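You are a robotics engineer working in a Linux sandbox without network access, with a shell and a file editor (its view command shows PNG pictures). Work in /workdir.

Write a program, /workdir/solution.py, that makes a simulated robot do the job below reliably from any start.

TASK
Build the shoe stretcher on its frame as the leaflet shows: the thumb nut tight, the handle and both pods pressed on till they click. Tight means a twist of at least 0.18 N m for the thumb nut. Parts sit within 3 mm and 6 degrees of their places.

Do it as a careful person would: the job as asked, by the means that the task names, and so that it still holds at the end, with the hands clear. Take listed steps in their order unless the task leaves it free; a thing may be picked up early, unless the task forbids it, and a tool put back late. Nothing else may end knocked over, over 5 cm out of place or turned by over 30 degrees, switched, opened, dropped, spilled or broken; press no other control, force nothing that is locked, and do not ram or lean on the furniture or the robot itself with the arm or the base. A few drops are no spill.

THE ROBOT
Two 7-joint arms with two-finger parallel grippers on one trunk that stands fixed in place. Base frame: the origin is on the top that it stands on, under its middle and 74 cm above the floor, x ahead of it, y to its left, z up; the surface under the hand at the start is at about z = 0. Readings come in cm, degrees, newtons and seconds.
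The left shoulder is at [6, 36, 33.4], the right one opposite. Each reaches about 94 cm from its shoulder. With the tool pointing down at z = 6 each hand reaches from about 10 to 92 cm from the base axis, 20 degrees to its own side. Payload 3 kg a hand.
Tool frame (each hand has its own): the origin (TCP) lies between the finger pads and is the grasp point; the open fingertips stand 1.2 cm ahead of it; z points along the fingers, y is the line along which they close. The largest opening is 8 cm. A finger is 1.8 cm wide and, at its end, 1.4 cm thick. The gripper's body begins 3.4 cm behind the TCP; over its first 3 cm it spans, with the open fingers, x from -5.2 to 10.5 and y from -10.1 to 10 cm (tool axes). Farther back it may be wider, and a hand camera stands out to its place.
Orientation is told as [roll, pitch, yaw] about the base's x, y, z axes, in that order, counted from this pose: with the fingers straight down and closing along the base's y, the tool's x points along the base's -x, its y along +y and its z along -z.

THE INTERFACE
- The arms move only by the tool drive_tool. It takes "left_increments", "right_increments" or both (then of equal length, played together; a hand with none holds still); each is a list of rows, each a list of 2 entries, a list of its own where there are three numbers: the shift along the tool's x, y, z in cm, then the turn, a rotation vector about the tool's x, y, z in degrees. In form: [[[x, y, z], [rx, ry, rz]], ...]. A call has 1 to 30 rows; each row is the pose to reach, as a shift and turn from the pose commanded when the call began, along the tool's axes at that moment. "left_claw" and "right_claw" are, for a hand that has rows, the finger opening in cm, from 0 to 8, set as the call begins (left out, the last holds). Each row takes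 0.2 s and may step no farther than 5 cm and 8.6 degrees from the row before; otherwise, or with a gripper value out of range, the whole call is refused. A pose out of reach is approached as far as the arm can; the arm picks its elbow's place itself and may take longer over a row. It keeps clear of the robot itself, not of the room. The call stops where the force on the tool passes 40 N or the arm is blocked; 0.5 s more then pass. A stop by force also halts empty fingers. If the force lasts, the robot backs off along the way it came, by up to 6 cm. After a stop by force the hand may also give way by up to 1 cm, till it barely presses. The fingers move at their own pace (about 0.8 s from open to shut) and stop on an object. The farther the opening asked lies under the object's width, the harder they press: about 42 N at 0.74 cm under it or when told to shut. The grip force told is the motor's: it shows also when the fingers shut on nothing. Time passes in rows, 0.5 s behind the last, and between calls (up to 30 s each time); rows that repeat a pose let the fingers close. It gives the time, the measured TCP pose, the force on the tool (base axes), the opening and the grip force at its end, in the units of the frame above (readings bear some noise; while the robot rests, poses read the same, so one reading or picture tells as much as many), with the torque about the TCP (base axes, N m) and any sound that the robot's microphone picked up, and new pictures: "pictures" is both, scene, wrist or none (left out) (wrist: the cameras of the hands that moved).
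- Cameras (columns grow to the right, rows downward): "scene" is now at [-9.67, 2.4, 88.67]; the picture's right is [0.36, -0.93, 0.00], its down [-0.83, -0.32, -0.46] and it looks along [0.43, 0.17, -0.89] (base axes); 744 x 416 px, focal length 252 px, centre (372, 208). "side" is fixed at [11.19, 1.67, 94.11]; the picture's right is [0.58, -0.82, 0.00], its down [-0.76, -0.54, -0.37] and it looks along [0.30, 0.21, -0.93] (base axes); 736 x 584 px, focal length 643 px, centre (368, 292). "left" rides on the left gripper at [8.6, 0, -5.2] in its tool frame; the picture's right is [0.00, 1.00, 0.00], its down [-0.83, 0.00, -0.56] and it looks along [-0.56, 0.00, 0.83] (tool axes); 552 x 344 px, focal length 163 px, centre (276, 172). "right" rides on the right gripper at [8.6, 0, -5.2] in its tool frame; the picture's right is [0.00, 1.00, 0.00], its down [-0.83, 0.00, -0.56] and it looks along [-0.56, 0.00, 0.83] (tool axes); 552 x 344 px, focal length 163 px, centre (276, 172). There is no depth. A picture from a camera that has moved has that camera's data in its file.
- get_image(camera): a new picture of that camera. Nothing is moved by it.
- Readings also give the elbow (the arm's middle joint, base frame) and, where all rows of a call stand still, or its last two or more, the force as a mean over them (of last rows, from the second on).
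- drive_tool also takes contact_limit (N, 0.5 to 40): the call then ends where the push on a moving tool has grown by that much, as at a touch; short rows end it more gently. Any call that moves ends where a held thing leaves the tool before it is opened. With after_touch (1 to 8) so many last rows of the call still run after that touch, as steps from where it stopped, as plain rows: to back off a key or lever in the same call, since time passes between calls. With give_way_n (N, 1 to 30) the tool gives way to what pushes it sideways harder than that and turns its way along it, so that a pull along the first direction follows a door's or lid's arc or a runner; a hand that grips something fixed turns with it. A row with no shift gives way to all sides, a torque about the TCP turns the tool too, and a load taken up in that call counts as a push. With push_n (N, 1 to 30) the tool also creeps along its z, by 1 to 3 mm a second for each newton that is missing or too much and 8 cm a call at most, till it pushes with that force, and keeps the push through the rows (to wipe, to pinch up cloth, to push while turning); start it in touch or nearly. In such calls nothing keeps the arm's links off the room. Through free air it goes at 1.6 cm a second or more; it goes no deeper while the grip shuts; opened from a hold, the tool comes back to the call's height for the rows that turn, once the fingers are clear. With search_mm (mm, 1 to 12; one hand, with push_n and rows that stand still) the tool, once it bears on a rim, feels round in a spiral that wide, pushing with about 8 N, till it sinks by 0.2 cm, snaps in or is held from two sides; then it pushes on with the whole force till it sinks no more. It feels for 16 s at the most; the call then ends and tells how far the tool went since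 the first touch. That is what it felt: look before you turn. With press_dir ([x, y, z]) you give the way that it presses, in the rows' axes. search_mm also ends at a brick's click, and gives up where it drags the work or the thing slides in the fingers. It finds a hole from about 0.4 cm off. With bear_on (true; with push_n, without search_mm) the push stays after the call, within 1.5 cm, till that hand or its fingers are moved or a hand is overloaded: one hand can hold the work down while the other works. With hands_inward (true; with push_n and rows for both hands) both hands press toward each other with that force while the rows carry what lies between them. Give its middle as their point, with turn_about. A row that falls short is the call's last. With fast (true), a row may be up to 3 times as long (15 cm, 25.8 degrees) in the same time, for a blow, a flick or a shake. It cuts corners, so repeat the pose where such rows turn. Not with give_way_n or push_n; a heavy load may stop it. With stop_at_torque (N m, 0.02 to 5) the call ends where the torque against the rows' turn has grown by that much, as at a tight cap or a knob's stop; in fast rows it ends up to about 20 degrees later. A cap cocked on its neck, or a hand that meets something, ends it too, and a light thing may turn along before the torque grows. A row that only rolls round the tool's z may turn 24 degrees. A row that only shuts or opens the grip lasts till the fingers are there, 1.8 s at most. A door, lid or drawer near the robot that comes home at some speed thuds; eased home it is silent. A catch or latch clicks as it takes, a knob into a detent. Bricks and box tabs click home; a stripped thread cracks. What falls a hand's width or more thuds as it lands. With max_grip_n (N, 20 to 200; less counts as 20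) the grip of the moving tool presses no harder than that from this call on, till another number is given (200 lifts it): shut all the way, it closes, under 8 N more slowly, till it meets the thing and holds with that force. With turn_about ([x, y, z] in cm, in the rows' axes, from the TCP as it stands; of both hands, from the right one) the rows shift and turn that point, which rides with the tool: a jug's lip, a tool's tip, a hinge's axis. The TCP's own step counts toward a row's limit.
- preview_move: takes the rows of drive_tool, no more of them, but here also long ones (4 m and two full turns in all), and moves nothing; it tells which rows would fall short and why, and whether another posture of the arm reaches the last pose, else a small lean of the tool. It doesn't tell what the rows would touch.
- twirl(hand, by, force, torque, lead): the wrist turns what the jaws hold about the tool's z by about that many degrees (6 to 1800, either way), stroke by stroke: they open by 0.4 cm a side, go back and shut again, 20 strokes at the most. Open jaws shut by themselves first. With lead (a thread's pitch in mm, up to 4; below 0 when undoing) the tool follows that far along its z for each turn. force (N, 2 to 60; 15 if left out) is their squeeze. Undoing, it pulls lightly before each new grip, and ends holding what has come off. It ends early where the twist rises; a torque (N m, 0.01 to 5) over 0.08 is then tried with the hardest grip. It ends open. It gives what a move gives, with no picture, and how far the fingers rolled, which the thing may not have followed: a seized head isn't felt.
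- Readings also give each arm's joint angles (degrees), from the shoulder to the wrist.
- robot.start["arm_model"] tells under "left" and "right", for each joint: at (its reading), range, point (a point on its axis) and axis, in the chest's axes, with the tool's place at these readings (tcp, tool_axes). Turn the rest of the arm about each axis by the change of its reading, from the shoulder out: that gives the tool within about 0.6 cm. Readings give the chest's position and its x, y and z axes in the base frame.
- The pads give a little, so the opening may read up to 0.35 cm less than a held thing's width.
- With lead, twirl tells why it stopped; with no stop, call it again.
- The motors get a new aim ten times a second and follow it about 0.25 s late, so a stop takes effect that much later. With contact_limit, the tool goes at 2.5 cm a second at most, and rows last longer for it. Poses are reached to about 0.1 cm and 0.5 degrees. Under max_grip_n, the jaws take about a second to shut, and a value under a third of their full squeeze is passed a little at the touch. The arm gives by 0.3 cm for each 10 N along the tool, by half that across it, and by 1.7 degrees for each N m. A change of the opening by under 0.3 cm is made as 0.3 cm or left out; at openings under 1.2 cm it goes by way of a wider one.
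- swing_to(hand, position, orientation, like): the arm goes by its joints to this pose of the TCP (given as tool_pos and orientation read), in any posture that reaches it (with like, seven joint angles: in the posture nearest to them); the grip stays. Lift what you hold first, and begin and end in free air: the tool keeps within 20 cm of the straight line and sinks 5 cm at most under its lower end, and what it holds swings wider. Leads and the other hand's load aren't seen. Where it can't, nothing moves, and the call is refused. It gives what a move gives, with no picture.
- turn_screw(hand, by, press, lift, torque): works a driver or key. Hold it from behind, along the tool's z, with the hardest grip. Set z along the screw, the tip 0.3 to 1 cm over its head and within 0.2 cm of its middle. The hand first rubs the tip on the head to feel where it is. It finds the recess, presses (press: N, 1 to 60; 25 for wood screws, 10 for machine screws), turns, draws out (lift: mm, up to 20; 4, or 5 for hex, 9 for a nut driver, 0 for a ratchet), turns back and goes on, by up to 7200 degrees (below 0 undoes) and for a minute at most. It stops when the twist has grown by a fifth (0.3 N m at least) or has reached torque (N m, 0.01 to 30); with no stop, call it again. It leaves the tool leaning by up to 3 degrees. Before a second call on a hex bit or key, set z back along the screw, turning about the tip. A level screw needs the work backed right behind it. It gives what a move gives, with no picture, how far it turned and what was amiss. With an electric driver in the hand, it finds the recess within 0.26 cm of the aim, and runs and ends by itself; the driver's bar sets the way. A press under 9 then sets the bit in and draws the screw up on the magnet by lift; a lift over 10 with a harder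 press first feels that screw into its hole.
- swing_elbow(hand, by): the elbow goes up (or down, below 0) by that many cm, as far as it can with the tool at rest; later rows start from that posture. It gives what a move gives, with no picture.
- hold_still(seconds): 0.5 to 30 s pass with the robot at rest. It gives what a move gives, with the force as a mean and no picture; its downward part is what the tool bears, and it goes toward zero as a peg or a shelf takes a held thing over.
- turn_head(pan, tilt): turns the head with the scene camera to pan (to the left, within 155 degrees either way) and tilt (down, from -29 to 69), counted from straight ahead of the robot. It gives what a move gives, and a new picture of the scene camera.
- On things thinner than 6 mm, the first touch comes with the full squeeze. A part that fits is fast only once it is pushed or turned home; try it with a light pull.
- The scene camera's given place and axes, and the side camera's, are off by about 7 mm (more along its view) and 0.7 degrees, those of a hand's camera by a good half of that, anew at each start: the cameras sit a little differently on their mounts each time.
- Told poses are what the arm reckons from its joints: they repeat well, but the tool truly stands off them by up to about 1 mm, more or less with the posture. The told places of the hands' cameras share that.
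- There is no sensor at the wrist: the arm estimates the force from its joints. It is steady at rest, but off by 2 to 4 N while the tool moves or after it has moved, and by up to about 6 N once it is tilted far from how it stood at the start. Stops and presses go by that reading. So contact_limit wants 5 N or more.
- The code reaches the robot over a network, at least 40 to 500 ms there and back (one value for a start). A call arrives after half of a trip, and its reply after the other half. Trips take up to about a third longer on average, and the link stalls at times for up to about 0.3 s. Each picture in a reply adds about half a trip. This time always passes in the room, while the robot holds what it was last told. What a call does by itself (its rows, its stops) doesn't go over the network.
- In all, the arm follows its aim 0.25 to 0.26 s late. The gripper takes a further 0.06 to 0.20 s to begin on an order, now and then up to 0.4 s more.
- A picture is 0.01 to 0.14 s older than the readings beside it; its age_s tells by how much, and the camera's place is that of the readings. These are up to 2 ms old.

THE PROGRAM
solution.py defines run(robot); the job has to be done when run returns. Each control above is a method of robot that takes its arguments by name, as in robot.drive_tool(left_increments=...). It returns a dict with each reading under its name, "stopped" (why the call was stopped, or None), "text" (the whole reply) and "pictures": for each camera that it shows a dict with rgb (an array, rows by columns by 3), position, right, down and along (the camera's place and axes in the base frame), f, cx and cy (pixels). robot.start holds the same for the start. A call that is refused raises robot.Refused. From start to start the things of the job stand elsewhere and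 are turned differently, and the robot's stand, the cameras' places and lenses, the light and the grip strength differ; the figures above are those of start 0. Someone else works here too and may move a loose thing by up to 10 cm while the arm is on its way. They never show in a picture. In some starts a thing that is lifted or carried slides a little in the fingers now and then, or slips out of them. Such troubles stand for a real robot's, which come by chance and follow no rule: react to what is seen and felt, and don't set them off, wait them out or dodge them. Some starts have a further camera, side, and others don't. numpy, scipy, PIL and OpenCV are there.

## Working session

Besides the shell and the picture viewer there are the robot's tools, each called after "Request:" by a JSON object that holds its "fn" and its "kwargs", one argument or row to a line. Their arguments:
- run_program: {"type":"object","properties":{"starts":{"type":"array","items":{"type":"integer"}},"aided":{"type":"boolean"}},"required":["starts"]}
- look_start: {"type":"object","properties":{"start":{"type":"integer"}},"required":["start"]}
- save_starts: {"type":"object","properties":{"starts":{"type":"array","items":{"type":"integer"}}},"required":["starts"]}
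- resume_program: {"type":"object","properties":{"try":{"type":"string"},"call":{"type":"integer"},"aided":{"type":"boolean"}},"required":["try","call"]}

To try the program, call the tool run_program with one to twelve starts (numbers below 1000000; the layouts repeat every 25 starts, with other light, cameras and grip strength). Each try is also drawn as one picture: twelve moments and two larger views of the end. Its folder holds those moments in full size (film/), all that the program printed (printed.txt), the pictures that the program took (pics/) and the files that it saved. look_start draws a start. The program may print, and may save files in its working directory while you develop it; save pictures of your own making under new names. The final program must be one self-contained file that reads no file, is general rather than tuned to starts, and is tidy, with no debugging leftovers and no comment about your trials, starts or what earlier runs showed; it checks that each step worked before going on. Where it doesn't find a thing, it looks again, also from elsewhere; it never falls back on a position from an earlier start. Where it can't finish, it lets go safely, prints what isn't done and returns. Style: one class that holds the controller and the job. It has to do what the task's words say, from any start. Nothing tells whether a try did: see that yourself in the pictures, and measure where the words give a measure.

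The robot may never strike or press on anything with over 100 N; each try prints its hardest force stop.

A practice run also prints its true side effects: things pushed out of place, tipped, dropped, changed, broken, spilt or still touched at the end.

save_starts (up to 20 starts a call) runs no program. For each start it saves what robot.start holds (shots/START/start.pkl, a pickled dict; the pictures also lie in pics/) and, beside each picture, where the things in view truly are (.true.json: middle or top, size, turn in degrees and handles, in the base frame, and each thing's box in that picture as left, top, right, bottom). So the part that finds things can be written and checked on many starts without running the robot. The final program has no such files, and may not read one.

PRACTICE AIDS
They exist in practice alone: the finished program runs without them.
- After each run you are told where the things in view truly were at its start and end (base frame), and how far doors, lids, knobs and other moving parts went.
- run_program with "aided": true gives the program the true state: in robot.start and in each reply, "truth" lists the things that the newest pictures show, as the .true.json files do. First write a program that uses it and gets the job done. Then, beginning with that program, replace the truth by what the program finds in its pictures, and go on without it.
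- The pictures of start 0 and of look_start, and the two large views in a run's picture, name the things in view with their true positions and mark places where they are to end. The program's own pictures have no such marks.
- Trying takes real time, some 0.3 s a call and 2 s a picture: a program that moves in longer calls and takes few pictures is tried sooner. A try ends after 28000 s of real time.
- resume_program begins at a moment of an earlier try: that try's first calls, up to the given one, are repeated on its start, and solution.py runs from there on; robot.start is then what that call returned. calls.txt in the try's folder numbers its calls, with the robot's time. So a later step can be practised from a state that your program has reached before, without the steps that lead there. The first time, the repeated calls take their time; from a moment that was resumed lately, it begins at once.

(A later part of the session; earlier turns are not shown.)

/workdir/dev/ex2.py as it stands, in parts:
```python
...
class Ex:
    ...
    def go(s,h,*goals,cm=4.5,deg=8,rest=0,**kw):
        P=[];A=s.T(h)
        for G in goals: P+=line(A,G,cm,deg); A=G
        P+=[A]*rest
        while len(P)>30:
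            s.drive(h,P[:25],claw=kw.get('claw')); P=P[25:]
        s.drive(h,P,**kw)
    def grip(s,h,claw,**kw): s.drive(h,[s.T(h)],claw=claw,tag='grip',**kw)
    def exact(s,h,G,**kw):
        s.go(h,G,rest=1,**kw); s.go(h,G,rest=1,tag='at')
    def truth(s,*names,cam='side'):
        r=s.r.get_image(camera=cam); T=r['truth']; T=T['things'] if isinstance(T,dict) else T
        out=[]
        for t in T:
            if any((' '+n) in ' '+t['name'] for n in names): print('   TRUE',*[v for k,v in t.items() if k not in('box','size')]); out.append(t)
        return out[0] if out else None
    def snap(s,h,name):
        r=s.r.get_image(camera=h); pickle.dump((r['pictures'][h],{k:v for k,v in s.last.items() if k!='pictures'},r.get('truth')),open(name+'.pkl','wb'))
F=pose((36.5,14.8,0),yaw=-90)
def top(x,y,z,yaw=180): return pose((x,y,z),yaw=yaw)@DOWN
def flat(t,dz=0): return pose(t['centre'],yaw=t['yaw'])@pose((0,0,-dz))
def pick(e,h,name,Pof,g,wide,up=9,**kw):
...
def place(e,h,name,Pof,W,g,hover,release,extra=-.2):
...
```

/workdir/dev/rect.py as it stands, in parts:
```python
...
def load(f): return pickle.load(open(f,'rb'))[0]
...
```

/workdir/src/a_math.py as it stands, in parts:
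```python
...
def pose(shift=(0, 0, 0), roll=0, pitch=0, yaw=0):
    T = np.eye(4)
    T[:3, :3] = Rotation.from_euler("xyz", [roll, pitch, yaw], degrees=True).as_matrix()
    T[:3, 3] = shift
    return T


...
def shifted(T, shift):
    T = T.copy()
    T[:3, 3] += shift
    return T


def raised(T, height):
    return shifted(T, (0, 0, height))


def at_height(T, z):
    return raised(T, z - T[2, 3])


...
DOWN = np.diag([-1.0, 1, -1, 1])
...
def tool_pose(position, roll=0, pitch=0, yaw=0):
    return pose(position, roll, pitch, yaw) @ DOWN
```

```bash
cd /workdir; ls runs/005_start0 runs/007_start0 | tr '\n' ' '; cat dev/g_rest.py
```

```text
runs/005_start0: cal.npy calls.txt fa0.pkl fa1.pkl fa2.pkl fa3.pkl fa4.pkl fb0.pkl fb1.pkl fb2.pkl fc0.pkl fc1.pkl fc2.pkl film film.png g0.pkl g1.pkl g2.pkl heel.pkl heel2.pkl lt0.pkl lt1.pkl lt2.pkl nut.pkl pics pods.pkl printed.txt rt0.pkl rt1.pkl rt2.pkl solution.py sp0.pkl sp1.pkl sp2.pkl sp3.pkl top0.pkl wheel.pkl wheel2.pkl yoke.pkl  runs/007_start0: cal.npy calls.txt film film.png fr_a.pkl fr_b.pkl g0.pkl g1.pkl g2.pkl g3.pkl lt_a.pkl lt_b.pkl lt_top.pkl lt_top2.pkl pics pod_a.pkl printed.txt rt_a.pkl rt_b.pkl rt_c.pkl rt_d.pkl rt_e.pkl rt_top.pkl rt_top2.pkl rt_top3.pkl rt_top4.pkl rt_top5.pkl solution.py sp_a.pkl sp_b.pkl sp_c.pkl sp_d.pkl sp_e.pkl from gfit import *
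which=sys.argv[1:]
def TT(T): return pose((T[0],T[1],0),yaw=T[2])
def pin(u,v,top,r,tl,tr,z0): return lathe([(r,z0),(r,top-tl),(tr,top)],(u,v,0),12)
def fork(u,t,w,top,sw,sb,cz,cw,z0):
    o=[(-w,z0),(w,z0),(w,top),(cw,top),(sw,cz),(sw,sb),(-sw,sb),(-sw,cz),(-cw,top),(-w,top)]
    return [along_x(prism(x,u-t,u+t)) for x in ([(-w,z0),(w,z0),(w,sb),(-w,sb)],[(sw,sb),(w,sb),(w,top),(cw,top),(sw,cz)],[(-sw,sb),(-w,sb),(-w,top),(-cw,top),(-sw,cz)])]
if 'frame' in which:
    def build(P,key):
        z=P['z']; so=[box(-11.55,11.55,-P['w'],P['w'],z-.3,z)]
        for k in ('heel','long','short'):
            u,v,top=P[k]
            so+=[pin(u,s*v,top,*P['pin'],z) for s in (1,-1)]
        u,top,r,tl,tr=P['stud']; so.append(pin(u,0,top,r,tl,tr,z))
        so+=fork(P['f1'],*P['fork'],z)+fork(P['f2'],*P['fork2'],z)
        return so,[],TT(P['T'])
    P=dict(z=1.35,w=2.1,heel=[-7.2,1.3,5.6],long=[2.05,1.45,6.3],short=[10.65,1.25,3.0],pin=[.25,.35,.1],stud=[4.25,6.9,.3,.1,.2],f1=-11.15,f2=-2.25,fork=[.3,1.1,4.9,.45,3.5,4.5,.65],fork2=[.3,1.1,4.9,.45,3.5,4.5,.65],T=[36.65,14.8,-90])
    obs=[(L(n),0) for n in 'fa0 fa1 fa2 fa3 fa4 fb0 fb1 fb2 fc0 fc1 fc2'.split()]+[(Rr(n),0) for n in 'fr_a fr_b'.split()]
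    Q=gfit(build,P,['T'],obs,reaches=(5,3),vs=.1)
    Q=gfit(build,Q,[k for k in P],obs,reaches=(4,3,3,2,2,1.5),vs=.1,out='/workdir/pics/v1.png',n=3)
ims=[]
def add():
    ims.append(cv2.imread('/workdir/pics/tmp.png'))
if 'heel' in which:
    def build(P,key):
        xs=P['xs'];ys=P['ys']
        o=np.r_[np.c_[xs,ys],np.c_[xs,-ys][::-1]]
        x2=P['xs2'];y2=P['ys2']; o2=np.r_[np.c_[x2,y2],np.c_[x2,-y2][::-1]]
        zt=np.r_[P['zt'],P['zt'][::-1]]
        rings=np.array([np.c_[o,0*zt],np.c_[(o+o2)/2*P['bulge'],zt/2],np.c_[o2,zt]])
        x,y,z,r,sx=P['h']
        return [rings],[rim(x,s*y,r,lambda X,Y:z+sx*(X-x)) for s in (1,-1)],TT(P['T'])
    xs=[2.75,1,-.5,-1.6,-2.3,-2.7]; ys=[2.9,2.85,2.6,2.0,1.25,.4]
    P=dict(xs=xs,ys=ys,xs2=np.array(xs)*.9+.27,ys2=np.array(ys)*.85,zt=[4.4]*6,bulge=1.0,h=[-.3,1.3,4.4,.31,0],T=[48.6,41.9,-63])
    obs=[(L(n),0) for n in 'heel heel2 wheel2 pods top0 fb2 sp1'.split()]
    Q=gfit(build,P,[k for k in P],obs,reaches=(12,8,6,4,3,3,2,2,1.5),vs=.1,out='/workdir/pics/tmp.png',n=7);add()
if 'yoke' in which:
    def build(P,key):
        o=np.r_[P['o'],P['o'][::-1]*[1,-1]]; z=P['z']
        return [prism(o,z-.3,z)],[rim(P['h'][0],s*P['h'][1],P['h'][2],z) for s in (1,-1)]+[rim(P['g'][0],0,P['g'][1],z)],TT(P['T'])
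    P=dict(o=[[-1.95,2.3],[-.6,2.3],[1.95,.7]],z=1.9,h=[-1.1,1.5,.31],g=[1.1,.33],T=[48.9,25.6,-88])
    obs=[(L(n),0) for n in 'yoke wheel wheel2 fa0 heel pods'.split()]
    Q=gfit(build,P,[k for k in P],obs,reaches=(6,4,3,3,2,2,1.5),vs=.1,out='/workdir/pics/tmp.png',n=7);add()
def TL(T): return pose(T[:3],yaw=T[3])@pose(pitch=-(T[4] if len(T)>4 else 0))
if 'wheel' in which:
    def build(P,key):
        r,t,h=P['d']; return [along_x(lathe([(h,-t),(r,-t),(r,t),(h,t),(h,-t)],sides=24))],[],TL(P['T'])
    P=dict(d=[1.9,.7,.45],T=[48.7,32,3.4,-88])
    obs=[(L(n),0) for n in 'wheel wheel2 fa0 heel heel2 pods'.split()]
    Q=gfit(build,P,[k for k in P],obs,reaches=(4,3,3,2,2,1.5),vs=.1,out='/workdir/pics/tmp.png',n=7);add()
if 'spindle' in which:
    def build(P,key):
        x=P['x'];r=P['r']
        prof=[(r[0]-.15,x[0]),(r[0],x[0]+.2),(r[0],x[1]),(r[1],x[1]),(r[1],x[2]),(r[0],x[2]),(r[0],x[3]),(r[1],x[3]),(r[1],x[4]),(r[0],x[4]),(r[0],x[5]),(r[2],x[5]),(r[2],x[6]),(r[3],x[7])]
        return [along_x(lathe(prof,sides=16))],[],TL(P['T'])
    P=dict(x=[-8.4,3.3,3.6,4.5,4.8,5.4,5.7,8.4],r=[.4,.8,1.0,.35],T=[25.7,26.8,2.6,-103])
    obs=[(L(n),0) for n in 'sp0 sp1 sp2 fb2'.split()]+[(Rr(n),0) for n in 'sp_a sp_b sp_e'.split()]
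    Q=gfit(build,P,[k for k in P],obs,reaches=(6,4,3,3,2,2,1.5),vs=.1,out='/workdir/pics/tmp.png',n=4);add()
if 'handle' in which:
    def build(P,key):
        r,r2,h,l,c,cr=P['d']; return [along_x(lathe([(r2-cr,-2.35),(r2-.3*cr,-2.35+.3*c),(r2,-2.35+c),(r,l),(h,l),(h,0)],sides=24))],[],TL(P['T'])
    P=dict(d=[1.25,1.25,.42,2.35,.3,.3],T=[28.7,40.2,2.6,-103,-2])
    obs=[(L(n),0) for n in 'sp0 sp1 sp2 top0'.split()]+[(Rr(n),0) for n in 'sp_b sp_e pod_a'.split()]
    Q=gfit(build,P,[k for k in P],obs,reaches=(4,3,3,2,2,1.5),vs=.1,out='/workdir/pics/tmp.png',n=7);add()
if 'pod' in which:
    def build(P,key):
        z=P['z'];r=P['r']
        return [along_x(lathe([(r[0],-1.15),(r[1],z[0]),(r[2],z[1]),(r[3],z[2]),(r[3],z[3]),(r[4],z[3]),(r[4],z[4]),(r[5],z[5])],sides=16))],[],TL(P['T'+key])
    P=dict(z=[-1.03,-.8,-.5,.35,.95,1.15],r=[.15,.45,.7,.8,.24,.12],TB=[34.9,31.9,.8,-4],TW=[42.1,32.7,.8,70])
    obs=[(L(n),'B') for n in 'pods fa0 fb2 sp2 wheel2 sp0'.split()]+[(Rr(n),'B') for n in 'pod_a'.split()]+[(L(n),'W') for n in 'pods fa0 wheel wheel2 heel'.split()]+[(Rr(n),'W') for n in 'pod_a'.split()]
    Q=gfit(build,P,[k for k in P],obs,reaches=(4,3,3,2,2,1.5),vs=.1,s=4,out='/workdir/pics/tmp.png',n=13);add()
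if ims:
    W=max(i.shape[1] for i in ims)
    cv2.imwrite('/workdir/pics/v2.png',np.vstack([cv2.copyMakeBorder(i,0,0,0,W-i.shape[1],0) for i in ims]))
```

```bash
cd /workdir; python - <<'E'
import json,glob,pickle
import numpy as np
names={'left toe half':'LT','right toe half':'RT','heel block':'heel','cone spindle':'sp','knurled wheel':'wh','yoke plate':'yk','thumb nut':'nut','stretcher handle':'hd','white bunion pod':'W','blue bunion pod':'B','stretcher frame':'fr'}
A={}
for s in range(25):
    T={}
    for g in glob.glob(f'shots/{s}/pics/*.true.json'):
        d=json.load(open(g)); d=d['things'] if isinstance(d,dict) else d
        for t in d: T[t['name']]=t
    fy=T['stretcher frame']['centre'][1] if 'stretcher frame' in T else round(T['leaflet']['centre'][1]-2.2,1)
    print(s,'fy',fy,' '.join(f"{v}({T[k]['centre'][0]:.0f},{T[k]['centre'][1]-fy:.0f},{T[k].get('yaw',0):.0f})" if k in T else v+'?' for k,v in names.items() if v!='fr'))
E
```

```text
0 fy 14.8 LT(48,-15,-60) RT(25,-20,-121) heel(49,27,-63) sp(26,12,77) wh(49,17,92) yk(49,11,-88) nut(42,-2,-20) hd(29,25,77) W(42,18,-110) B(35,17,176)
1 fy 14.8 LT(46,-11,-88) RT(24,-12,-97) heel(39,29,-154) sp(28,11,88) wh(50,21,148) yk(50,14,-89) nut(47,1,96) hd(28,25,88) W(30,-5,-5) B(37,-22,134)
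2 fy 9.8 LT(45,-20,-79) RT(22,-18,-98) heel(48,30,6) sp(24,10,87) wh(45,20,97) yk(46,14,-83) nut(29,-8,-125) hd(25,24,87) W(28,11,-11) B(31,-18,84)Traceback (most recent call last):
  File "<stdin>", line 10, in <module>
KeyError: 'leaflet'
```

```bash
cd /workdir; cat > dev/layouts.py <<'E'
import json,glob,pickle,os
names={'left toe half':'LT','right toe half':'RT','heel block':'heel','cone spindle':'sp','knurled wheel':'wh','yoke plate':'yk','thumb nut':'nut','stretcher handle':'hd','white bunion pod':'W','blue bunion pod':'B','stretcher frame':'fr','fittings board':'bd'}
A={s:{} for s in range(25)}
for g in glob.glob('/workdir/shots/*/pics/*.true.json'):
    s=int(g.split('/')[3])%25
    d=json.load(open(g)); d=d['things'] if isinstance(d,dict) else d
    for t in d: A[s][t['name']]=t
if __name__=='__main__':
  for s,T in A.items():
    fy=T['stretcher frame']['centre'][1] if 'stretcher frame' in T else round(T['leaflet']['centre'][1]-2.2,1) if 'leaflet' in T else 0
    print(s,'fy',fy,' '.join(f"{v}({T[k]['centre'][0]:.0f},{T[k]['centre'][1]-fy:.0f},{T[k].get('yaw',0):.0f})" if k in T else v+'?' for k,v in names.items() if v not in('fr','bd')))
E
python dev/layouts.py; ls shots/3/pics shots/4/pics
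```

```text
0 fy 14.8 LT(48,-15,-60) RT(25,-20,-121) heel(49,27,-63) sp(26,12,77) wh(49,17,92) yk(49,11,-88) nut(42,-2,-20) hd(29,25,77) W(42,18,-110) B(35,17,176)
1 fy 14.8 LT(46,-11,-88) RT(24,-12,-97) heel(39,29,-154) sp(28,11,88) wh(50,21,148) yk(50,14,-89) nut(47,1,96) hd(28,25,88) W(30,-5,-5) B(37,-22,134)
2 fy 9.8 LT(45,-20,-79) RT(22,-18,-98) heel(48,30,6) sp(24,10,87) wh(45,20,97) yk(46,14,-83) nut(29,-8,-125) hd(25,24,87) W(28,11,-11) B(31,-18,84)
3 fy 9.8 LT(52,-14,-90) RT(24,-14,-85) heel(40,28,172) sp(28,15,88) wh(47,19,94) yk(48,13,-86) nut(11,8,-21) hd(29,29,88) W(16,1,-41) B(40,-20,-120)
4 fy 9.8 LT(49,-19,-109) RT(19,-11,-88) heel(46,31,-85) sp(19,9,78) wh(45,18,91) yk(45,12,-89) nut(31,20,9) hd(22,22,78) W(27,-10,-89) B(30,-3,149)
5 fy 9.8 LT(49,-17,-88) RT(16,-8,-119) heel(43,32,-8) sp(28,10,89) wh(45,18,85) yk(45,12,-94) nut(45,25,178) hd(29,23,89) W(50,4,58) B(36,22,5)
6 fy 29.8 LT(46,-19,-88) RT(27,-19,-75) heel(48,26,108) sp(22,7,113) wh(45,18,90) yk(45,12,-90) nut(36,20,-173) hd(17,19,113) W(35,30,-65) B(39,-15,-28)
7 fy 19.8 LT(50,-21,-91) RT(23,-14,-117) heel(28,31,-106) sp(24,9,112) wh(45,13,92) yk(45,7,-88) nut(49,25,173) hd(18,21,112) W(47,19,-102) B(22,-4,-62)
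8 fy 9.8 LT(50,-18,-88) RT(28,-19,-121) heel(34,22,-42) sp(18,7,73) wh(48,19,94) yk(49,12,-86) nut(42,22,-110) hd(22,20,73) W(43,26,123) B(42,-15,-86)
9 fy 9.8 LT(44,-18,-75) RT(26,-21,-111) heel(10,1,-41) sp(27,10,82) wh(47,19,97) yk(48,13,-83) nut(47,-7,127) hd(28,24,82) W(13,-9,-123) B(50,26,9)
10 fy 9.8 LT(49,-20,-80) RT(25,-11,-123) heel(50,28,-163) sp(20,11,72) wh(50,17,87) yk(49,11,-93) nut(38,20,-173) hd(25,24,72) W(32,16,111) B(43,13,123)
11 fy 9.8 LT(48,-17,-105) RT(19,-12,-53) heel(32,31,-164) sp(23,8,79) wh(49,22,85) yk(48,15,-95) nut(37,19,85) hd(26,22,79) W(29,-10,-165) B(43,-5,150)
12 fy 9.8 LT(44,-16,-88) RT(23,-11,-117) heel(35,25,-174) sp(20,7,76) wh(47,19,95) yk(48,12,-85) nut(31,18,-150) hd(23,21,76) W(32,-17,-106) B(38,19,7)
13 fy 9.8 LT(43,-15,-90) RT(20,-14,-100) heel(35,19,-138) sp(17,5,66) wh(44,23,101) yk(45,17,-79) nut(42,31,-81) hd(23,18,66) W(54,26,7) B(62,28,-135)
14 fy 14.8 LT(48,-19,-77) RT(18,-12,-78) heel(53,29,-37) sp(25,5,89) wh(49,19,79) yk(48,13,-101) nut(46,-6,-88) hd(26,19,89) W(32,0,-134) B(12,-1,-59)
15 fy 9.8 LT(48,-20,-90) RT(22,-17,-89) heel(34,26,-118) sp(22,4,98) wh(48,19,90) yk(48,12,-90) nut(30,-7,-25) hd(20,18,98) W(52,6,149) B(38,17,154)
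16 fy -35.2 LT(49,34,-115) RT(20,44,-70) heel(39,75,16) sp(23,63,108) wh(49,73,84) yk(49,66,-89) nut(34,38,-153) hd(19,76,108) W(42,66,-117) B(50,80,-91)
17 fy 9.8 LT(50,-14,-104) RT(26,-8,-97) heel(39,24,124) sp(27,12,99) wh(49,18,93) yk(50,11,-87) nut(54,33,42) hd(25,26,99) W(41,17,137) B(31,-0,120)
18 fy 9.8 LT(50,-12,-101) RT(27,-11,-64) heel(52,30,-166) sp(28,11,98) wh(50,20,90) yk(50,14,-90) nut(42,24,-71) hd(26,24,98) W(17,0,-8) B(34,20,93)
19 fy 9.8 LT(43,-21,-91) RT(27,-16,-73) heel(32,18,144) sp(20,8,79) wh(49,18,91) yk(49,12,-89) nut(41,16,148) hd(23,22,79) W(30,1,34) B(30,26,112)
20 fy -25.2 LT(50,40,-96) RT(15,46,-82) heel(38,78,73) sp(22,64,96) wh(49,73,92) yk(49,67,-88) nut(35,34,-17) hd(21,78,96) W(21,86,-31) B(49,80,-52)
21 fy 9.8 LT(49,-21,-78) RT(28,-18,-72) heel(30,30,-100) sp(26,6,90) wh(44,22,100) yk(45,16,-80) nut(49,-5,165) hd(26,20,90) W(20,-7,-22) B(37,22,-54)
22 fy 9.8 LT(49,-20,-105) RT(24,-16,-86) heel(47,28,0) sp(27,12,98) wh(48,18,91) yk(48,12,-89) nut(21,-4,-39) hd(25,26,98) W(33,-22,-37) B(42,8,116)
23 fy 14.8 LT(52,-15,-88) RT(29,-14,-84) heel(36,26,44) sp(23,6,104) wh(46,19,92) yk(46,13,-88) nut(33,35,44) hd(20,19,104) W(30,15,-79) B(38,-19,110)
24 fy -15.2 LT(52,41,-90) RT(30,36,-90) heel(10,81,64) sp(21,60,96) wh(47,73,98) yk(48,66,-82) nut(38,81,145) hd(19,73,96) W(27,70,-3) B(44,31,30)
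shots/3/pics:
000_left.json
000_left.png
000_left.true.json
000_right.json
000_right.png
000_right.true.json
000_scene.json
000_scene.png
000_scene.true.json
000_side.json
000_side.png
000_side.true.json

shots/4/pics:
000_left.json
000_left.png
000_left.true.json
000_right.json
000_right.png
000_right.true.json
000_scene.json
000_scene.png
000_scene.true.json
000_side.json
000_side.png
000_side.true.json
```

```bash
cd /workdir; cat > /tmp/job.py <<'E'
def run(robot):
    e=Ex(robot); h='left'
    e.go('right',tool_pose((40,-35,30),yaw=0))
    e.go(h,tool_pose((42,33,14)),claw=3.6); e.go(h,tool_pose((42,33,8)))
    t=e.truth('white',cam=h); c=np.array(t['centre'])
    G=tool_pose((c[0],c[1],1.4)); e.go(h,raised(G,2)); e.exact(h,G); e.grip(h,0); e.truth('white',cam=h); e.go(h,raised(G,9),tag='lift'); e.snap(h,'pod_end')
    S=tool_pose((36.5,-8,1.42),yaw=-160)
    e.go(h,tool_pose((40,12,11),yaw=-80),raised(S,9),raised(S,1)); e.go(h,S,cm=.3,contact_limit=8); e.grip(h,3.6); e.go(h,raised(S,9)); e.truth('white',cam=h); e.snap(h,'pod_staged')
    e.go(h,tool_pose((42,0,14),yaw=-40),tool_pose((45,5,14),yaw=60))
    Pof=lambda t:flat(t,2.2)@pose((0,-1.9,0)); g=top(-6.3,1.3,3.0)
    pick(e,h,'left toe',Pof,g,4.5,up=8); place(e,h,'left toe',Pof,F@pose((6.36,.42,1.4)),g,5.2,1.0)
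    e.go(h,tool_pose((36.5,-4,13),yaw=0),tool_pose((36.5,-8,13),yaw=-90),claw=3)
    t=e.truth('white',cam=h); P=pose(t['centre'],yaw=-90); g=pose((-1.15,0,.6),pitch=-20)@DOWN@pose((0,0,-.1))
    G=P@g; e.go(h,G@pose((0,0,-4))); e.snap(h,'pod_pre'); e.truth('white',cam=h); e.go(h,G@pose((0,0,-1))); e.exact(h,G); e.grip(h,0); e.truth('white',cam=h); e.go(h,raised(G,11),tag='lift'); e.snap(h,'pod_held')
    W=pose((39,7.47,4.12+.27),yaw=-65)@pose(pitch=90); Q=W@g
    e.go(h,shifted(Q,(0,-6,7)),tag='turned'); print(e.last[h+'_joint angles'])
    e.exact(h,raised(Q,3)); e.snap(h,'pod_over'); lt=e.truth('left toe',cam=h); t=e.truth('white',cam=h)
    Q=shifted(e.T(h),W[:3,3]-t['centre'])
    e.exact(h,raised(Q,1.4)); e.truth('white',cam=h); e.snap(h,'pod_over2')
    e.go(h,Q,cm=.15,contact_limit=6,tag='down'); print('short',e.T(h)[2,3]-Q[2,3]); e.truth('white',cam=h); e.snap(h,'pod_down')
    e.grip(h,2.4); e.truth('white',cam=h); e.go(h,raised(e.T(h),3)); e.truth('white',cam=h); e.snap(h,'pod_left')
    e.grip(h,0); e.go(h,raised(Q,3)); e.go(h,raised(Q,.3),cm=.15,contact_limit=32,tag='press'); print(e.last['text']); e.truth('white',cam=h); e.go(h,raised(Q,5)); e.snap(h,'pod_done'); e.truth('white',cam=h)
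    e.go(h,shifted(Q,(0,-6,9)),tool_pose((36.5,-4,15),yaw=-60),tool_pose((36.5,10,15),yaw=20),tool_pose((30,20,15),yaw=70))
    lying=lambda t:pose(t['centre'],yaw=e.last[h+'_orientation'][2]+180 if t['centre'][2]>4 else -103)
    g=top(.55,0,.65)
    pick(e,h,'cone',lying,g,2.5,up=6); place(e,h,'cone',lying,F@pose((-6.53,0,3.8)),g,3.4,1.0)
    lying=lambda t:pose(t['centre'],yaw=e.last[h+'_orientation'][2]+180 if t['centre'][0]<40 else -88)
    g=top(0,0,.5)
    pick(e,h,'wheel',lying,g,5.2,up=6)
    W=F@pose((-16.5,0,3.8)); e.go(h,raised(W@g,6)); e.exact(h,W@g)
    Q=W@inv(lying(e.truth('wheel',cam=h)))@e.T(h); e.exact(h,Q); e.truth('wheel',cam=h)
    e.go(h,shifted(Q,(0,-4.15,0)),cm=.3,contact_limit=8,tag='slide'); e.truth('wheel','cone',cam=h)
    e.grip(h,5); e.go(h,raised(e.T(h),7))
    lying=lambda t:pose(t['centre'],yaw=e.last[h+'_orientation'][2]+180 if t['centre'][0]>34 else -103)
    g=top(-1.0,0,.85)
    pick(e,h,'handle',lying,g,4,up=6); e.snap(h,'handle_held')
    W=F@pose((-18.2,0,3.8)); e.go(h,raised(W@g,6)); e.exact(h,W@g); e.snap(h,'over_handle')
    Q=W@inv(lying(e.truth('handle',cam=h)))@e.T(h); e.exact(h,Q); e.truth('handle',cam=h)
    e.go(h,shifted(Q,(0,-3.0,0)),cm=.2,contact_limit=8,tag='slide'); e.truth('handle',cam=h); e.truth('cone','frame','wheel'); e.snap(h,'on_handle')
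    e.go(h,shifted(e.T(h),(0,-1.5,0)),cm=.1,contact_limit=30,tag='press'); print(e.last['text']); e.truth('handle',cam=h); e.truth('cone','frame','wheel'); e.snap(h,'in_handle')
    e.go(h,shifted(e.T(h),(0,.9,0)),cm=.1,contact_limit=8,tag='pull'); e.truth('handle',cam=h); e.truth('cone','frame','wheel')
    e.grip(h,4); e.go(h,raised(e.T(h),7)); e.truth('handle','cone',cam=h); e.snap(h,'done_handle')
E
cat src/a_math.py dev/ex2.py /tmp/job.py > solution.py
```

```text
(no output)
```

Request:
{"fn": "run_program", "kwargs": {
  "starts": [0],
  "aided": true
}}

```text
start 0: the program ran to its end; ended at 200 s after 155 calls; force stops 2, the hardest at 44 N; side effects: none; picture: runs/018_start0/film.png
truly, at the start (base frame, cm): left toe half middle [47.7, 0.0, 2.2], turned -60.0 degrees; right toe half middle [25.0, -5.7, 2.2], turned -121.0 degrees; heel block middle [48.6, 41.9, 2.2], turned -63.0 degrees; cone spindle middle [25.7, 26.8, 2.6], turned 77.0 degrees; knurled wheel middle [48.7, 32.0, 3.4], turned 92.0 degrees; yoke plate middle [48.9, 25.6, 1.8], turned -88.0 degrees; thumb nut middle [42.0, 12.6, 0.7], turned -20.0 degrees; stretcher handle middle [28.7, 40.2, 2.6], turned 77.0 degrees; white bunion pod middle [42.1, 32.7, 0.8], turned -110.0 degrees; blue bunion pod middle [34.9, 31.9, 0.8], turned 176.0 degrees; leaflet middle [64.6, 17.0, 13.3], turned -90.0 degrees; green strap middle [43.5, 61.5, 0.4]; green strap end middle [53.3, 61.6, 0.6], turned -90.0 degrees; green strap end middle [33.7, 61.6, 0.6], turned -90.0 degrees; stretcher frame middle [36.5, 14.8, 4.0], turned -90.0 degrees; fittings board middle [49.0, 22.0, 1.0], turned -88.0 degrees
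truly, at the end (base frame, cm): left toe half middle [38.7, 8.4, 3.6], turned -90.0 degrees; right toe half middle [25.0, -5.7, 2.2], turned -121.0 degrees; heel block middle [48.6, 41.9, 2.2], turned -63.0 degrees; cone spindle middle [25.7, 26.8, 2.6], turned 77.0 degrees; knurled wheel middle [37.2, 27.1, 3.1], turned -1.0 degrees; yoke plate middle [48.9, 25.6, 1.8], turned -88.0 degrees; thumb nut middle [42.0, 12.6, 0.7], turned -20.0 degrees; stretcher handle middle [28.7, 40.2, 2.6], turned 77.0 degrees; white bunion pod middle [34.0, -14.1, 0.8], turned -90.0 degrees; blue bunion pod middle [34.9, 31.9, 0.8], turned 176.0 degrees; fittings board middle [49.0, 22.0, 1.0], turned -88.0 degrees; stretcher frame middle [36.4, 14.8, 4.0], turned -90.0 degrees; leaflet middle [64.6, 17.0, 13.3], turned -90.0 degrees; spindle rest middle [26.5, 30.3, 1.2], turned -103.0 degrees; wooden caul middle [46.2, -38.0, 1.8], turned -90.0 degrees; bar rest middle [49.0, -38.0, 0.6], turned -90.0 degrees
 the robot's body; short by 4.4 cm and 3.0 degrees)"}
at 177.9 left [36.52, 33.95, 4.67] [-0.3, 0.0, 90.1] F [-0.1, 0.6, -0.9] M [0.05, 0.02, -0.04] open 0.0 32.4  
   TRUE stretcher handle [28.7, 40.2, 2.6] 77.0 92 [1.2, 3.9]
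at 181.7 left [45.54, 28.68, 5.86] [-0.2, -0.1, 103.2] F [-2.0, 1.7, -0.6] M [-0.2, -0.18, 0.07] open 0.0 32.6  
   TRUE stretcher handle [28.7, 40.2, 2.6] 77.0 92 [1.2, 3.9]
slide 186.2 left [45.47, 25.63, 5.84] [-0.5, -0.2, 102.8] F [-0.7, 1.4, -1.0] M [0.01, 0.1, 0.11] open 0.0 32.5  
   TRUE stretcher handle [28.7, 40.2, 2.6] 77.0 92 [1.2, 3.9]
   TRUE cone spindle [25.7, 26.8, 2.6] 77.0 90 [1.6, 3.7]
   TRUE knurled wheel [37.2, 27.1, 3.1] -1.0 90 [0.6, 5.6]
   TRUE stretcher frame [36.4, 14.8, 4.0] -90.0 0 [1.0, 6.9]
press 191.4 left [45.53, 24.22, 5.84] [-0.5, -0.2, 102.8] F [-1.2, 1.7, -0.4] M [-0.13, -0.06, 0.09] open 0.0 33.0  
clock: 191.4
left_tool_pos: [45.53, 24.22, 5.84]
left_orientation: [-0.5, -0.2, 102.8]
left_ft_force: [-1.2, 1.7, -0.4]
left_moment: [-0.13, -0.06, 0.09]
left_opening: 0.0
left_grip_force: 33.0
left_joint angles: [-77.8, -57.9, 107.5, 145.4, 83.6, 53.9, 66.8]
left_elbow: [7.7, 6.89, 48.1]
right_tool_pos: [40.08, -35.03, 29.93]
right_orientation: [0.1, 0.0, 0.0]
right_ft_force: [0.1, 0.6, 0.3]
right_moment: [-0.1, 0.13, 0.1]
right_opening: 7.99
right_grip_force: 0.1
right_joint angles: [16.1, -36.5, -14.2, 157.2, -9.7, 58.9, 9.6]
right_elbow: [-5.3, -41.4, 63.61]
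left joints allow a turn about the tool's z of: [310.0, -50.0]
chest position: [-0.0, 0.01, 33.39]
chest axes: [[1.0, 0.0, 0.0], [0.0, 1.0, 0.0], [0.0, 0.0, 1.0]]
head pan, tilt: [20.8, 62.4]
stops so far: 2, the hardest at 44 N
   TRUE stretcher handle [28.7, 40.2, 2.6] 77.0 92 [1.2, 3.9]
   TRUE cone spindle [25.7, 26.8, 2.6] 77.0 90 [1.6, 3.7]
   TRUE knurled wheel [37.2, 27.1, 3.1] -1.0 90 [0.6, 5.6]
   TRUE stretcher frame [36.4, 14.8, 4.0] -90.0 0 [1.0, 6.9]
pull 195.6 left [45.45, 25.04, 5.84] [-0.5, -0.1, 102.9] F [-0.1, 0.5, -0.2] M [-0.06, 0.03, 0.12] open 0.0 32.8  
   TRUE stretcher handle [28.7, 40.2, 2.6] 77.0 92 [1.2, 3.9]
   TRUE cone spindle [25.7, 26.8, 2.6] 77.0 90 [1.6, 3.7]
   TRUE knurled wheel [37.2, 27.1, 3.1] -1.0 90 [0.6, 5.6]
   TRUE stretcher frame [36.4, 14.8, 4.0] -90.0 0 [1.0, 6.9]
grip 197.9 left [45.44, 25.04, 5.84] [-0.5, -0.1, 102.8] F [-0.1, 0.5, -0.2] M [-0.06, 0.03, 0.12] open 4.0 0.1  
   TRUE cone spindle [25.7, 26.8, 2.6] 77.0 90 [1.6, 3.7]
   TRUE stretcher handle [28.7, 40.2, 2.6] 77.0 92 [1.2, 3.9]
```

```bash
cd /workdir; head -60 runs/018_start0/printed.txt | cut -c1-260
```

```text
   TRUE white bunion pod [42.1, 32.7, 0.8] -110.0 90 [0.0, 1.6]
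at 10.9 left [42.08, 32.7, 1.39] [0.2, 0.1, 0.0] F [0.3, 1.3, 0.8] M [0.03, 0.1, 0.17] open 3.59 0.0  
grip 12.2 left [42.08, 32.71, 1.39] [0.2, 0.1, 0.0] F [0.4, 1.2, 0.9] M [0.03, 0.1, 0.17] open 2.13 41.9  
   TRUE white bunion pod [42.1, 32.6, 0.8] -93.0 90 [0.0, 1.6]
lift 14.2 left [42.09, 32.71, 10.41] [0.1, -0.2, -0.1] F [-0.2, 0.4, -1.5] M [0.0, 0.12, 0.05] open 2.13 42.2  
 21.9 left [36.57, -8.01, 1.69] [0.2, 0.0, -160.2] F [-0.5, 1.7, 0.8] M [-0.2, 0.11, 0.02] open 1.46 42.2 stopped in row 4 (left hand): the force on the tool changed by as much as was asked; the c 
grip 23.1 left [36.57, -8.01, 1.69] [0.2, 0.0, -160.2] F [-0.4, 1.6, -0.1] M [-0.21, 0.11, 0.01] open 3.65 0.0  
   TRUE white bunion pod [36.1, -8.1, 0.8] -68.0 90 [-0.3, 1.9]
   TRUE left toe half [47.7, 0.0, 2.2] -60.0 0 [0.0, 4.4]
   TRUE left toe half [47.7, 0.0, 2.2] -60.0 0 [0.0, 4.4]
at 40.6 left [44.06, 5.17, 2.96] [0.0, 0.0, 119.9] F [0.5, 1.3, -0.7] M [-0.04, 0.27, 0.3] open 4.54 0.0  
grip 42.5 left [44.09, 5.14, 3.06] [0.0, 0.0, 119.9] F [0.0, 1.1, -0.5] M [0.06, 0.1, 0.01] open 2.21 42.3  
lifted 43.7 left [43.99, 5.13, 10.92] [-0.1, -0.3, 120.4] F [-0.3, 1.2, -1.8] M [-0.05, 0.14, 0.12] open 2.19 42.3  
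at 48.0 left [38.25, 14.81, 9.92] [0.3, -0.1, 89.8] F [-0.6, 0.5, -1.4] M [-0.07, -0.02, 0.11] open 2.19 41.6  
   TRUE left toe half [38.7, 8.4, 9.1] -89.0 1 [6.8, 11.3]
at 51.4 left [38.52, 14.83, 9.66] [0.3, 0.1, 88.9] F [-1.0, 0.1, -1.3] M [-0.02, 0.03, 0.13] open 2.19 41.9  
down 56.2 left [38.47, 14.89, 4.45] [0.3, -0.3, 88.7] F [-1.1, 0.5, 0.2] M [-0.03, 0.04, -0.04] open 2.19 42.1 stopped in row 19 (left hand): the force on the tool changed by as much as was asked; the  
   TRUE left toe half [38.8, 8.5, 3.6] -90.0 1 [1.4, 5.8]
short by 0.03000000000000025
grip 58.3 left [38.47, 14.89, 4.45] [0.3, -0.3, 88.7] F [-0.7, 0.8, -0.1] M [-0.08, 0.06, -0.04] open 3.21 0.0  
up 60.3 left [38.45, 14.85, 11.98] [0.3, -0.2, 88.7] F [-0.2, 0.9, -1.5] M [-0.05, 0.02, 0.08] open 3.21 0.1  
   TRUE left toe half [38.7, 8.5, 3.6] -90.0 0 [1.4, 5.8]
   TRUE white bunion pod [36.1, -8.1, 0.8] -68.0 90 [-0.3, 1.9]
   TRUE white bunion pod [36.1, -8.1, 0.8] -68.0 90 [-0.3, 1.9]
 71.0 left [36.2, -6.24, 2.6] [-0.2, -19.6, -89.7] F [-1.1, -0.4, 2.6] M [0.24, -0.14, 0.08] open 2.89 0.0 stopped in row 1 (left hand): the force on the tool passed its limit at 40 N (the readings 
at 73.5 left [36.12, -6.6, 2.09] [1.8, -17.4, -90.8] F [-2.3, 1.6, 1.7] M [0.39, -0.11, 0.24] open 2.89 0.0 stopped in row 2 (left hand): the force on the tool passed its limit at 44 N (the readings 
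grip 74.7 left [36.08, -6.63, 2.24] [1.8, -18.1, -90.9] F [-0.1, 0.7, -1.0] M [0.02, 0.12, 0.21] open 0.0 32.3  
   TRUE white bunion pod [34.0, -14.1, 0.8] -90.0 90 [-0.2, 1.8]
lift 76.6 left [36.13, -6.82, 12.52] [0.1, -20.1, -89.7] F [-0.7, 1.0, -1.7] M [-0.08, -0.01, 0.11] open 0.0 32.5  
turned 80.3 left [39.3, 0.72, 12.55] [-0.2, 69.7, -65.5] F [-3.0, 0.5, -2.5] M [0.13, 0.22, -0.34] open 0.0 32.2  
[79.2, 57.6, -35.6, 81.2, 4.4, 115.7, -28.1]
at 83.0 left [39.29, 6.84, 8.59] [0.4, 69.9, -64.6] F [-2.5, -0.3, -2.9] M [0.31, 0.25, -0.33] open 0.0 32.4  
   TRUE left toe half [38.7, 8.4, 3.6] -90.0 0 [1.4, 5.8]
   TRUE white bunion pod [34.0, -14.1, 0.8] -90.0 90 [-0.2, 1.8]
at 87.8 left [44.24, 28.33, 13.55] [0.2, 69.9, -65.0] F [-2.7, 0.3, -3.3] M [0.33, 0.25, -0.39] open 0.0 32.4  
   TRUE white bunion pod [34.0, -14.1, 0.8] -90.0 90 [-0.2, 1.8]
down 91.5 left [44.34, 28.38, 12.15] [0.2, 70.0, -64.5] F [-2.7, 0.5, -1.9] M [0.25, 0.09, -0.36] open 0.0 32.8  
short -0.02999999999999936
   TRUE white bunion pod [34.0, -14.1, 0.8] -90.0 90 [-0.2, 1.8]
grip 93.7 left [44.34, 28.37, 12.16] [0.2, 69.9, -64.5] F [-2.7, 0.5, -2.0] M [0.25, 0.08, -0.36] open 2.4 0.1  
   TRUE white bunion pod [34.0, -14.1, 0.8] -90.0 90 [-0.2, 1.8]
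   TRUE white bunion pod [34.0, -14.1, 0.8] -90.0 90 [-0.2, 1.8]
grip 97.3 left [44.33, 28.47, 15.14] [0.2, 69.9, -64.4] F [-3.1, 0.3, -3.3] M [0.19, 0.25, -0.5] open 0.0 32.8  
press 102.9 left [44.26, 28.39, 12.44] [0.2, 69.9, -64.9] F [-3.3, -0.2, -1.8] M [0.11, 0.09, -0.37] open 0.0 32.3  
clock: 102.9
left_tool_pos: [44.26, 28.39, 12.44]
left_orientation: [0.2, 69.9, -64.9]
left_ft_force: [-3.3, -0.2, -1.8]
left_moment: [0.11, 0.09, -0.37]
left_opening: 0.0
left_grip_force: 32.3
left_joint angles: [78.0, 43.8, -49.6, 122.8, -10.9, 83.5, -38.6]
left_elbow: [17.5, 12.09, 52.5]
right_tool_pos: [40.09, -35.02, 29.93]
right_orientation: [0.1, 0.0, 0.0]
right_ft_force: [0.9, 0.1, 0.7]
right_moment: [0.04, 0.21, -0.05]
right_opening: 7.99
right_grip_force: 0.1
right_joint angles: [16.1, -36.5, -14.3, 157.2, -9.7, 58.9, 9.6]
```

```bash
cd /workdir; python - <<'E'
import pickle,glob
import numpy as np
L=[];R=[]
for f in glob.glob('shots/*/start.pkl'):
    d=pickle.load(open(f,'rb')); L.append(d['left_tool_pos']+d['left_orientation']+d['left_joint angles']); R.append(d['right_tool_pos']+d['right_orientation']+d['right_joint angles'])
for A in (L,R): print(np.min(A,0),np.max(A,0),sep='\n')
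print(d['arm_model']['right']['range'], d['arm_model']['left']['axis'])
E
cat > /tmp/job.py <<'E'
def run(robot):
    e=Ex(robot); h='left'; V=[]
    def look():
        r=robot.get_image(camera=h); V.append((r['pictures'][h],{k:v for k,v in e.last.items() if k!='pictures'},r.get('truth'))); return r['truth']
    e.go('right',at_height(e.T('right'),36),tool_pose((38,-52,36)))
    e.go(h,tool_pose((36,22,32)),rest=2)
    T=look(); T=T['things'] if isinstance(T,dict) else T
    fy=[t for t in T if t['name']=='stretcher frame'][0]['centre'][1]
    for x,y,z,yaw in [(34,-16,19,0),(34,2,14,0),(34,24,19,0),(35,29,19,-90),(35,3,14,-90),(35,-15,19,-90),(32,-14,19,-179),(37,0,14,-179),(34,22,19,-179)]:
        yaw=max(yaw,np.degrees(np.arctan2(fy+y-36,x-6))-200)
        e.go(h,tool_pose((x,fy+y,z),yaw=yaw),rest=2); look()
    pickle.dump((V,{k:v for k,v in robot.start.items() if k!='pictures'},robot.start['pictures']['scene']),open('survey.pkl','wb'))
E
cat src/a_math.py dev/ex2.py /tmp/job.py > solution.py
```

```text
[ 6.840e+00  2.992e+01  2.479e+01 -1.000e-01 -1.000e-01 -1.000e-01
 -8.980e+01 -5.660e+01 -2.830e+01  1.367e+02 -2.280e+01  4.650e+01
 -8.910e+01]
[ 5.082e+01  7.798e+01  3.578e+01  1.000e-01  1.000e-01  2.000e-01
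  7.100e+00 -1.000e+01  3.800e+00  1.629e+02  2.400e+00  7.310e+01
  7.100e+00]
[ 47.61 -13.3   25.01  -0.1   -0.1   -0.1   16.3   -8.4  -44.7   77.2
  -6.5   53.2   21.1 ]
[6.815e+01 1.014e+01 3.570e+01 2.000e-01 1.000e-01 2.000e-01 8.200e+01
 3.110e+01 7.700e+00 1.219e+02 0.000e+00 7.310e+01 4.810e+01]
[[-164.0, 164.0], [-99.0, 99.0], [-164.0, 164.0], [6.0, 174.0], [-164.0, 164.0], [-33.0, 179.0], [-209.0, 119.0]] [[0.0, 0.0, -1.0], [-0.3232, 0.9463, 0.0], [0.3998, 0.1365, -0.9064], [-0.3431, 0.9392, -0.0099], [-0.8488, -0.3056, 0.4315], [-0.3387, 0.9409, 0.0001], [-0.0003, -0.0002, 1.0]]
```

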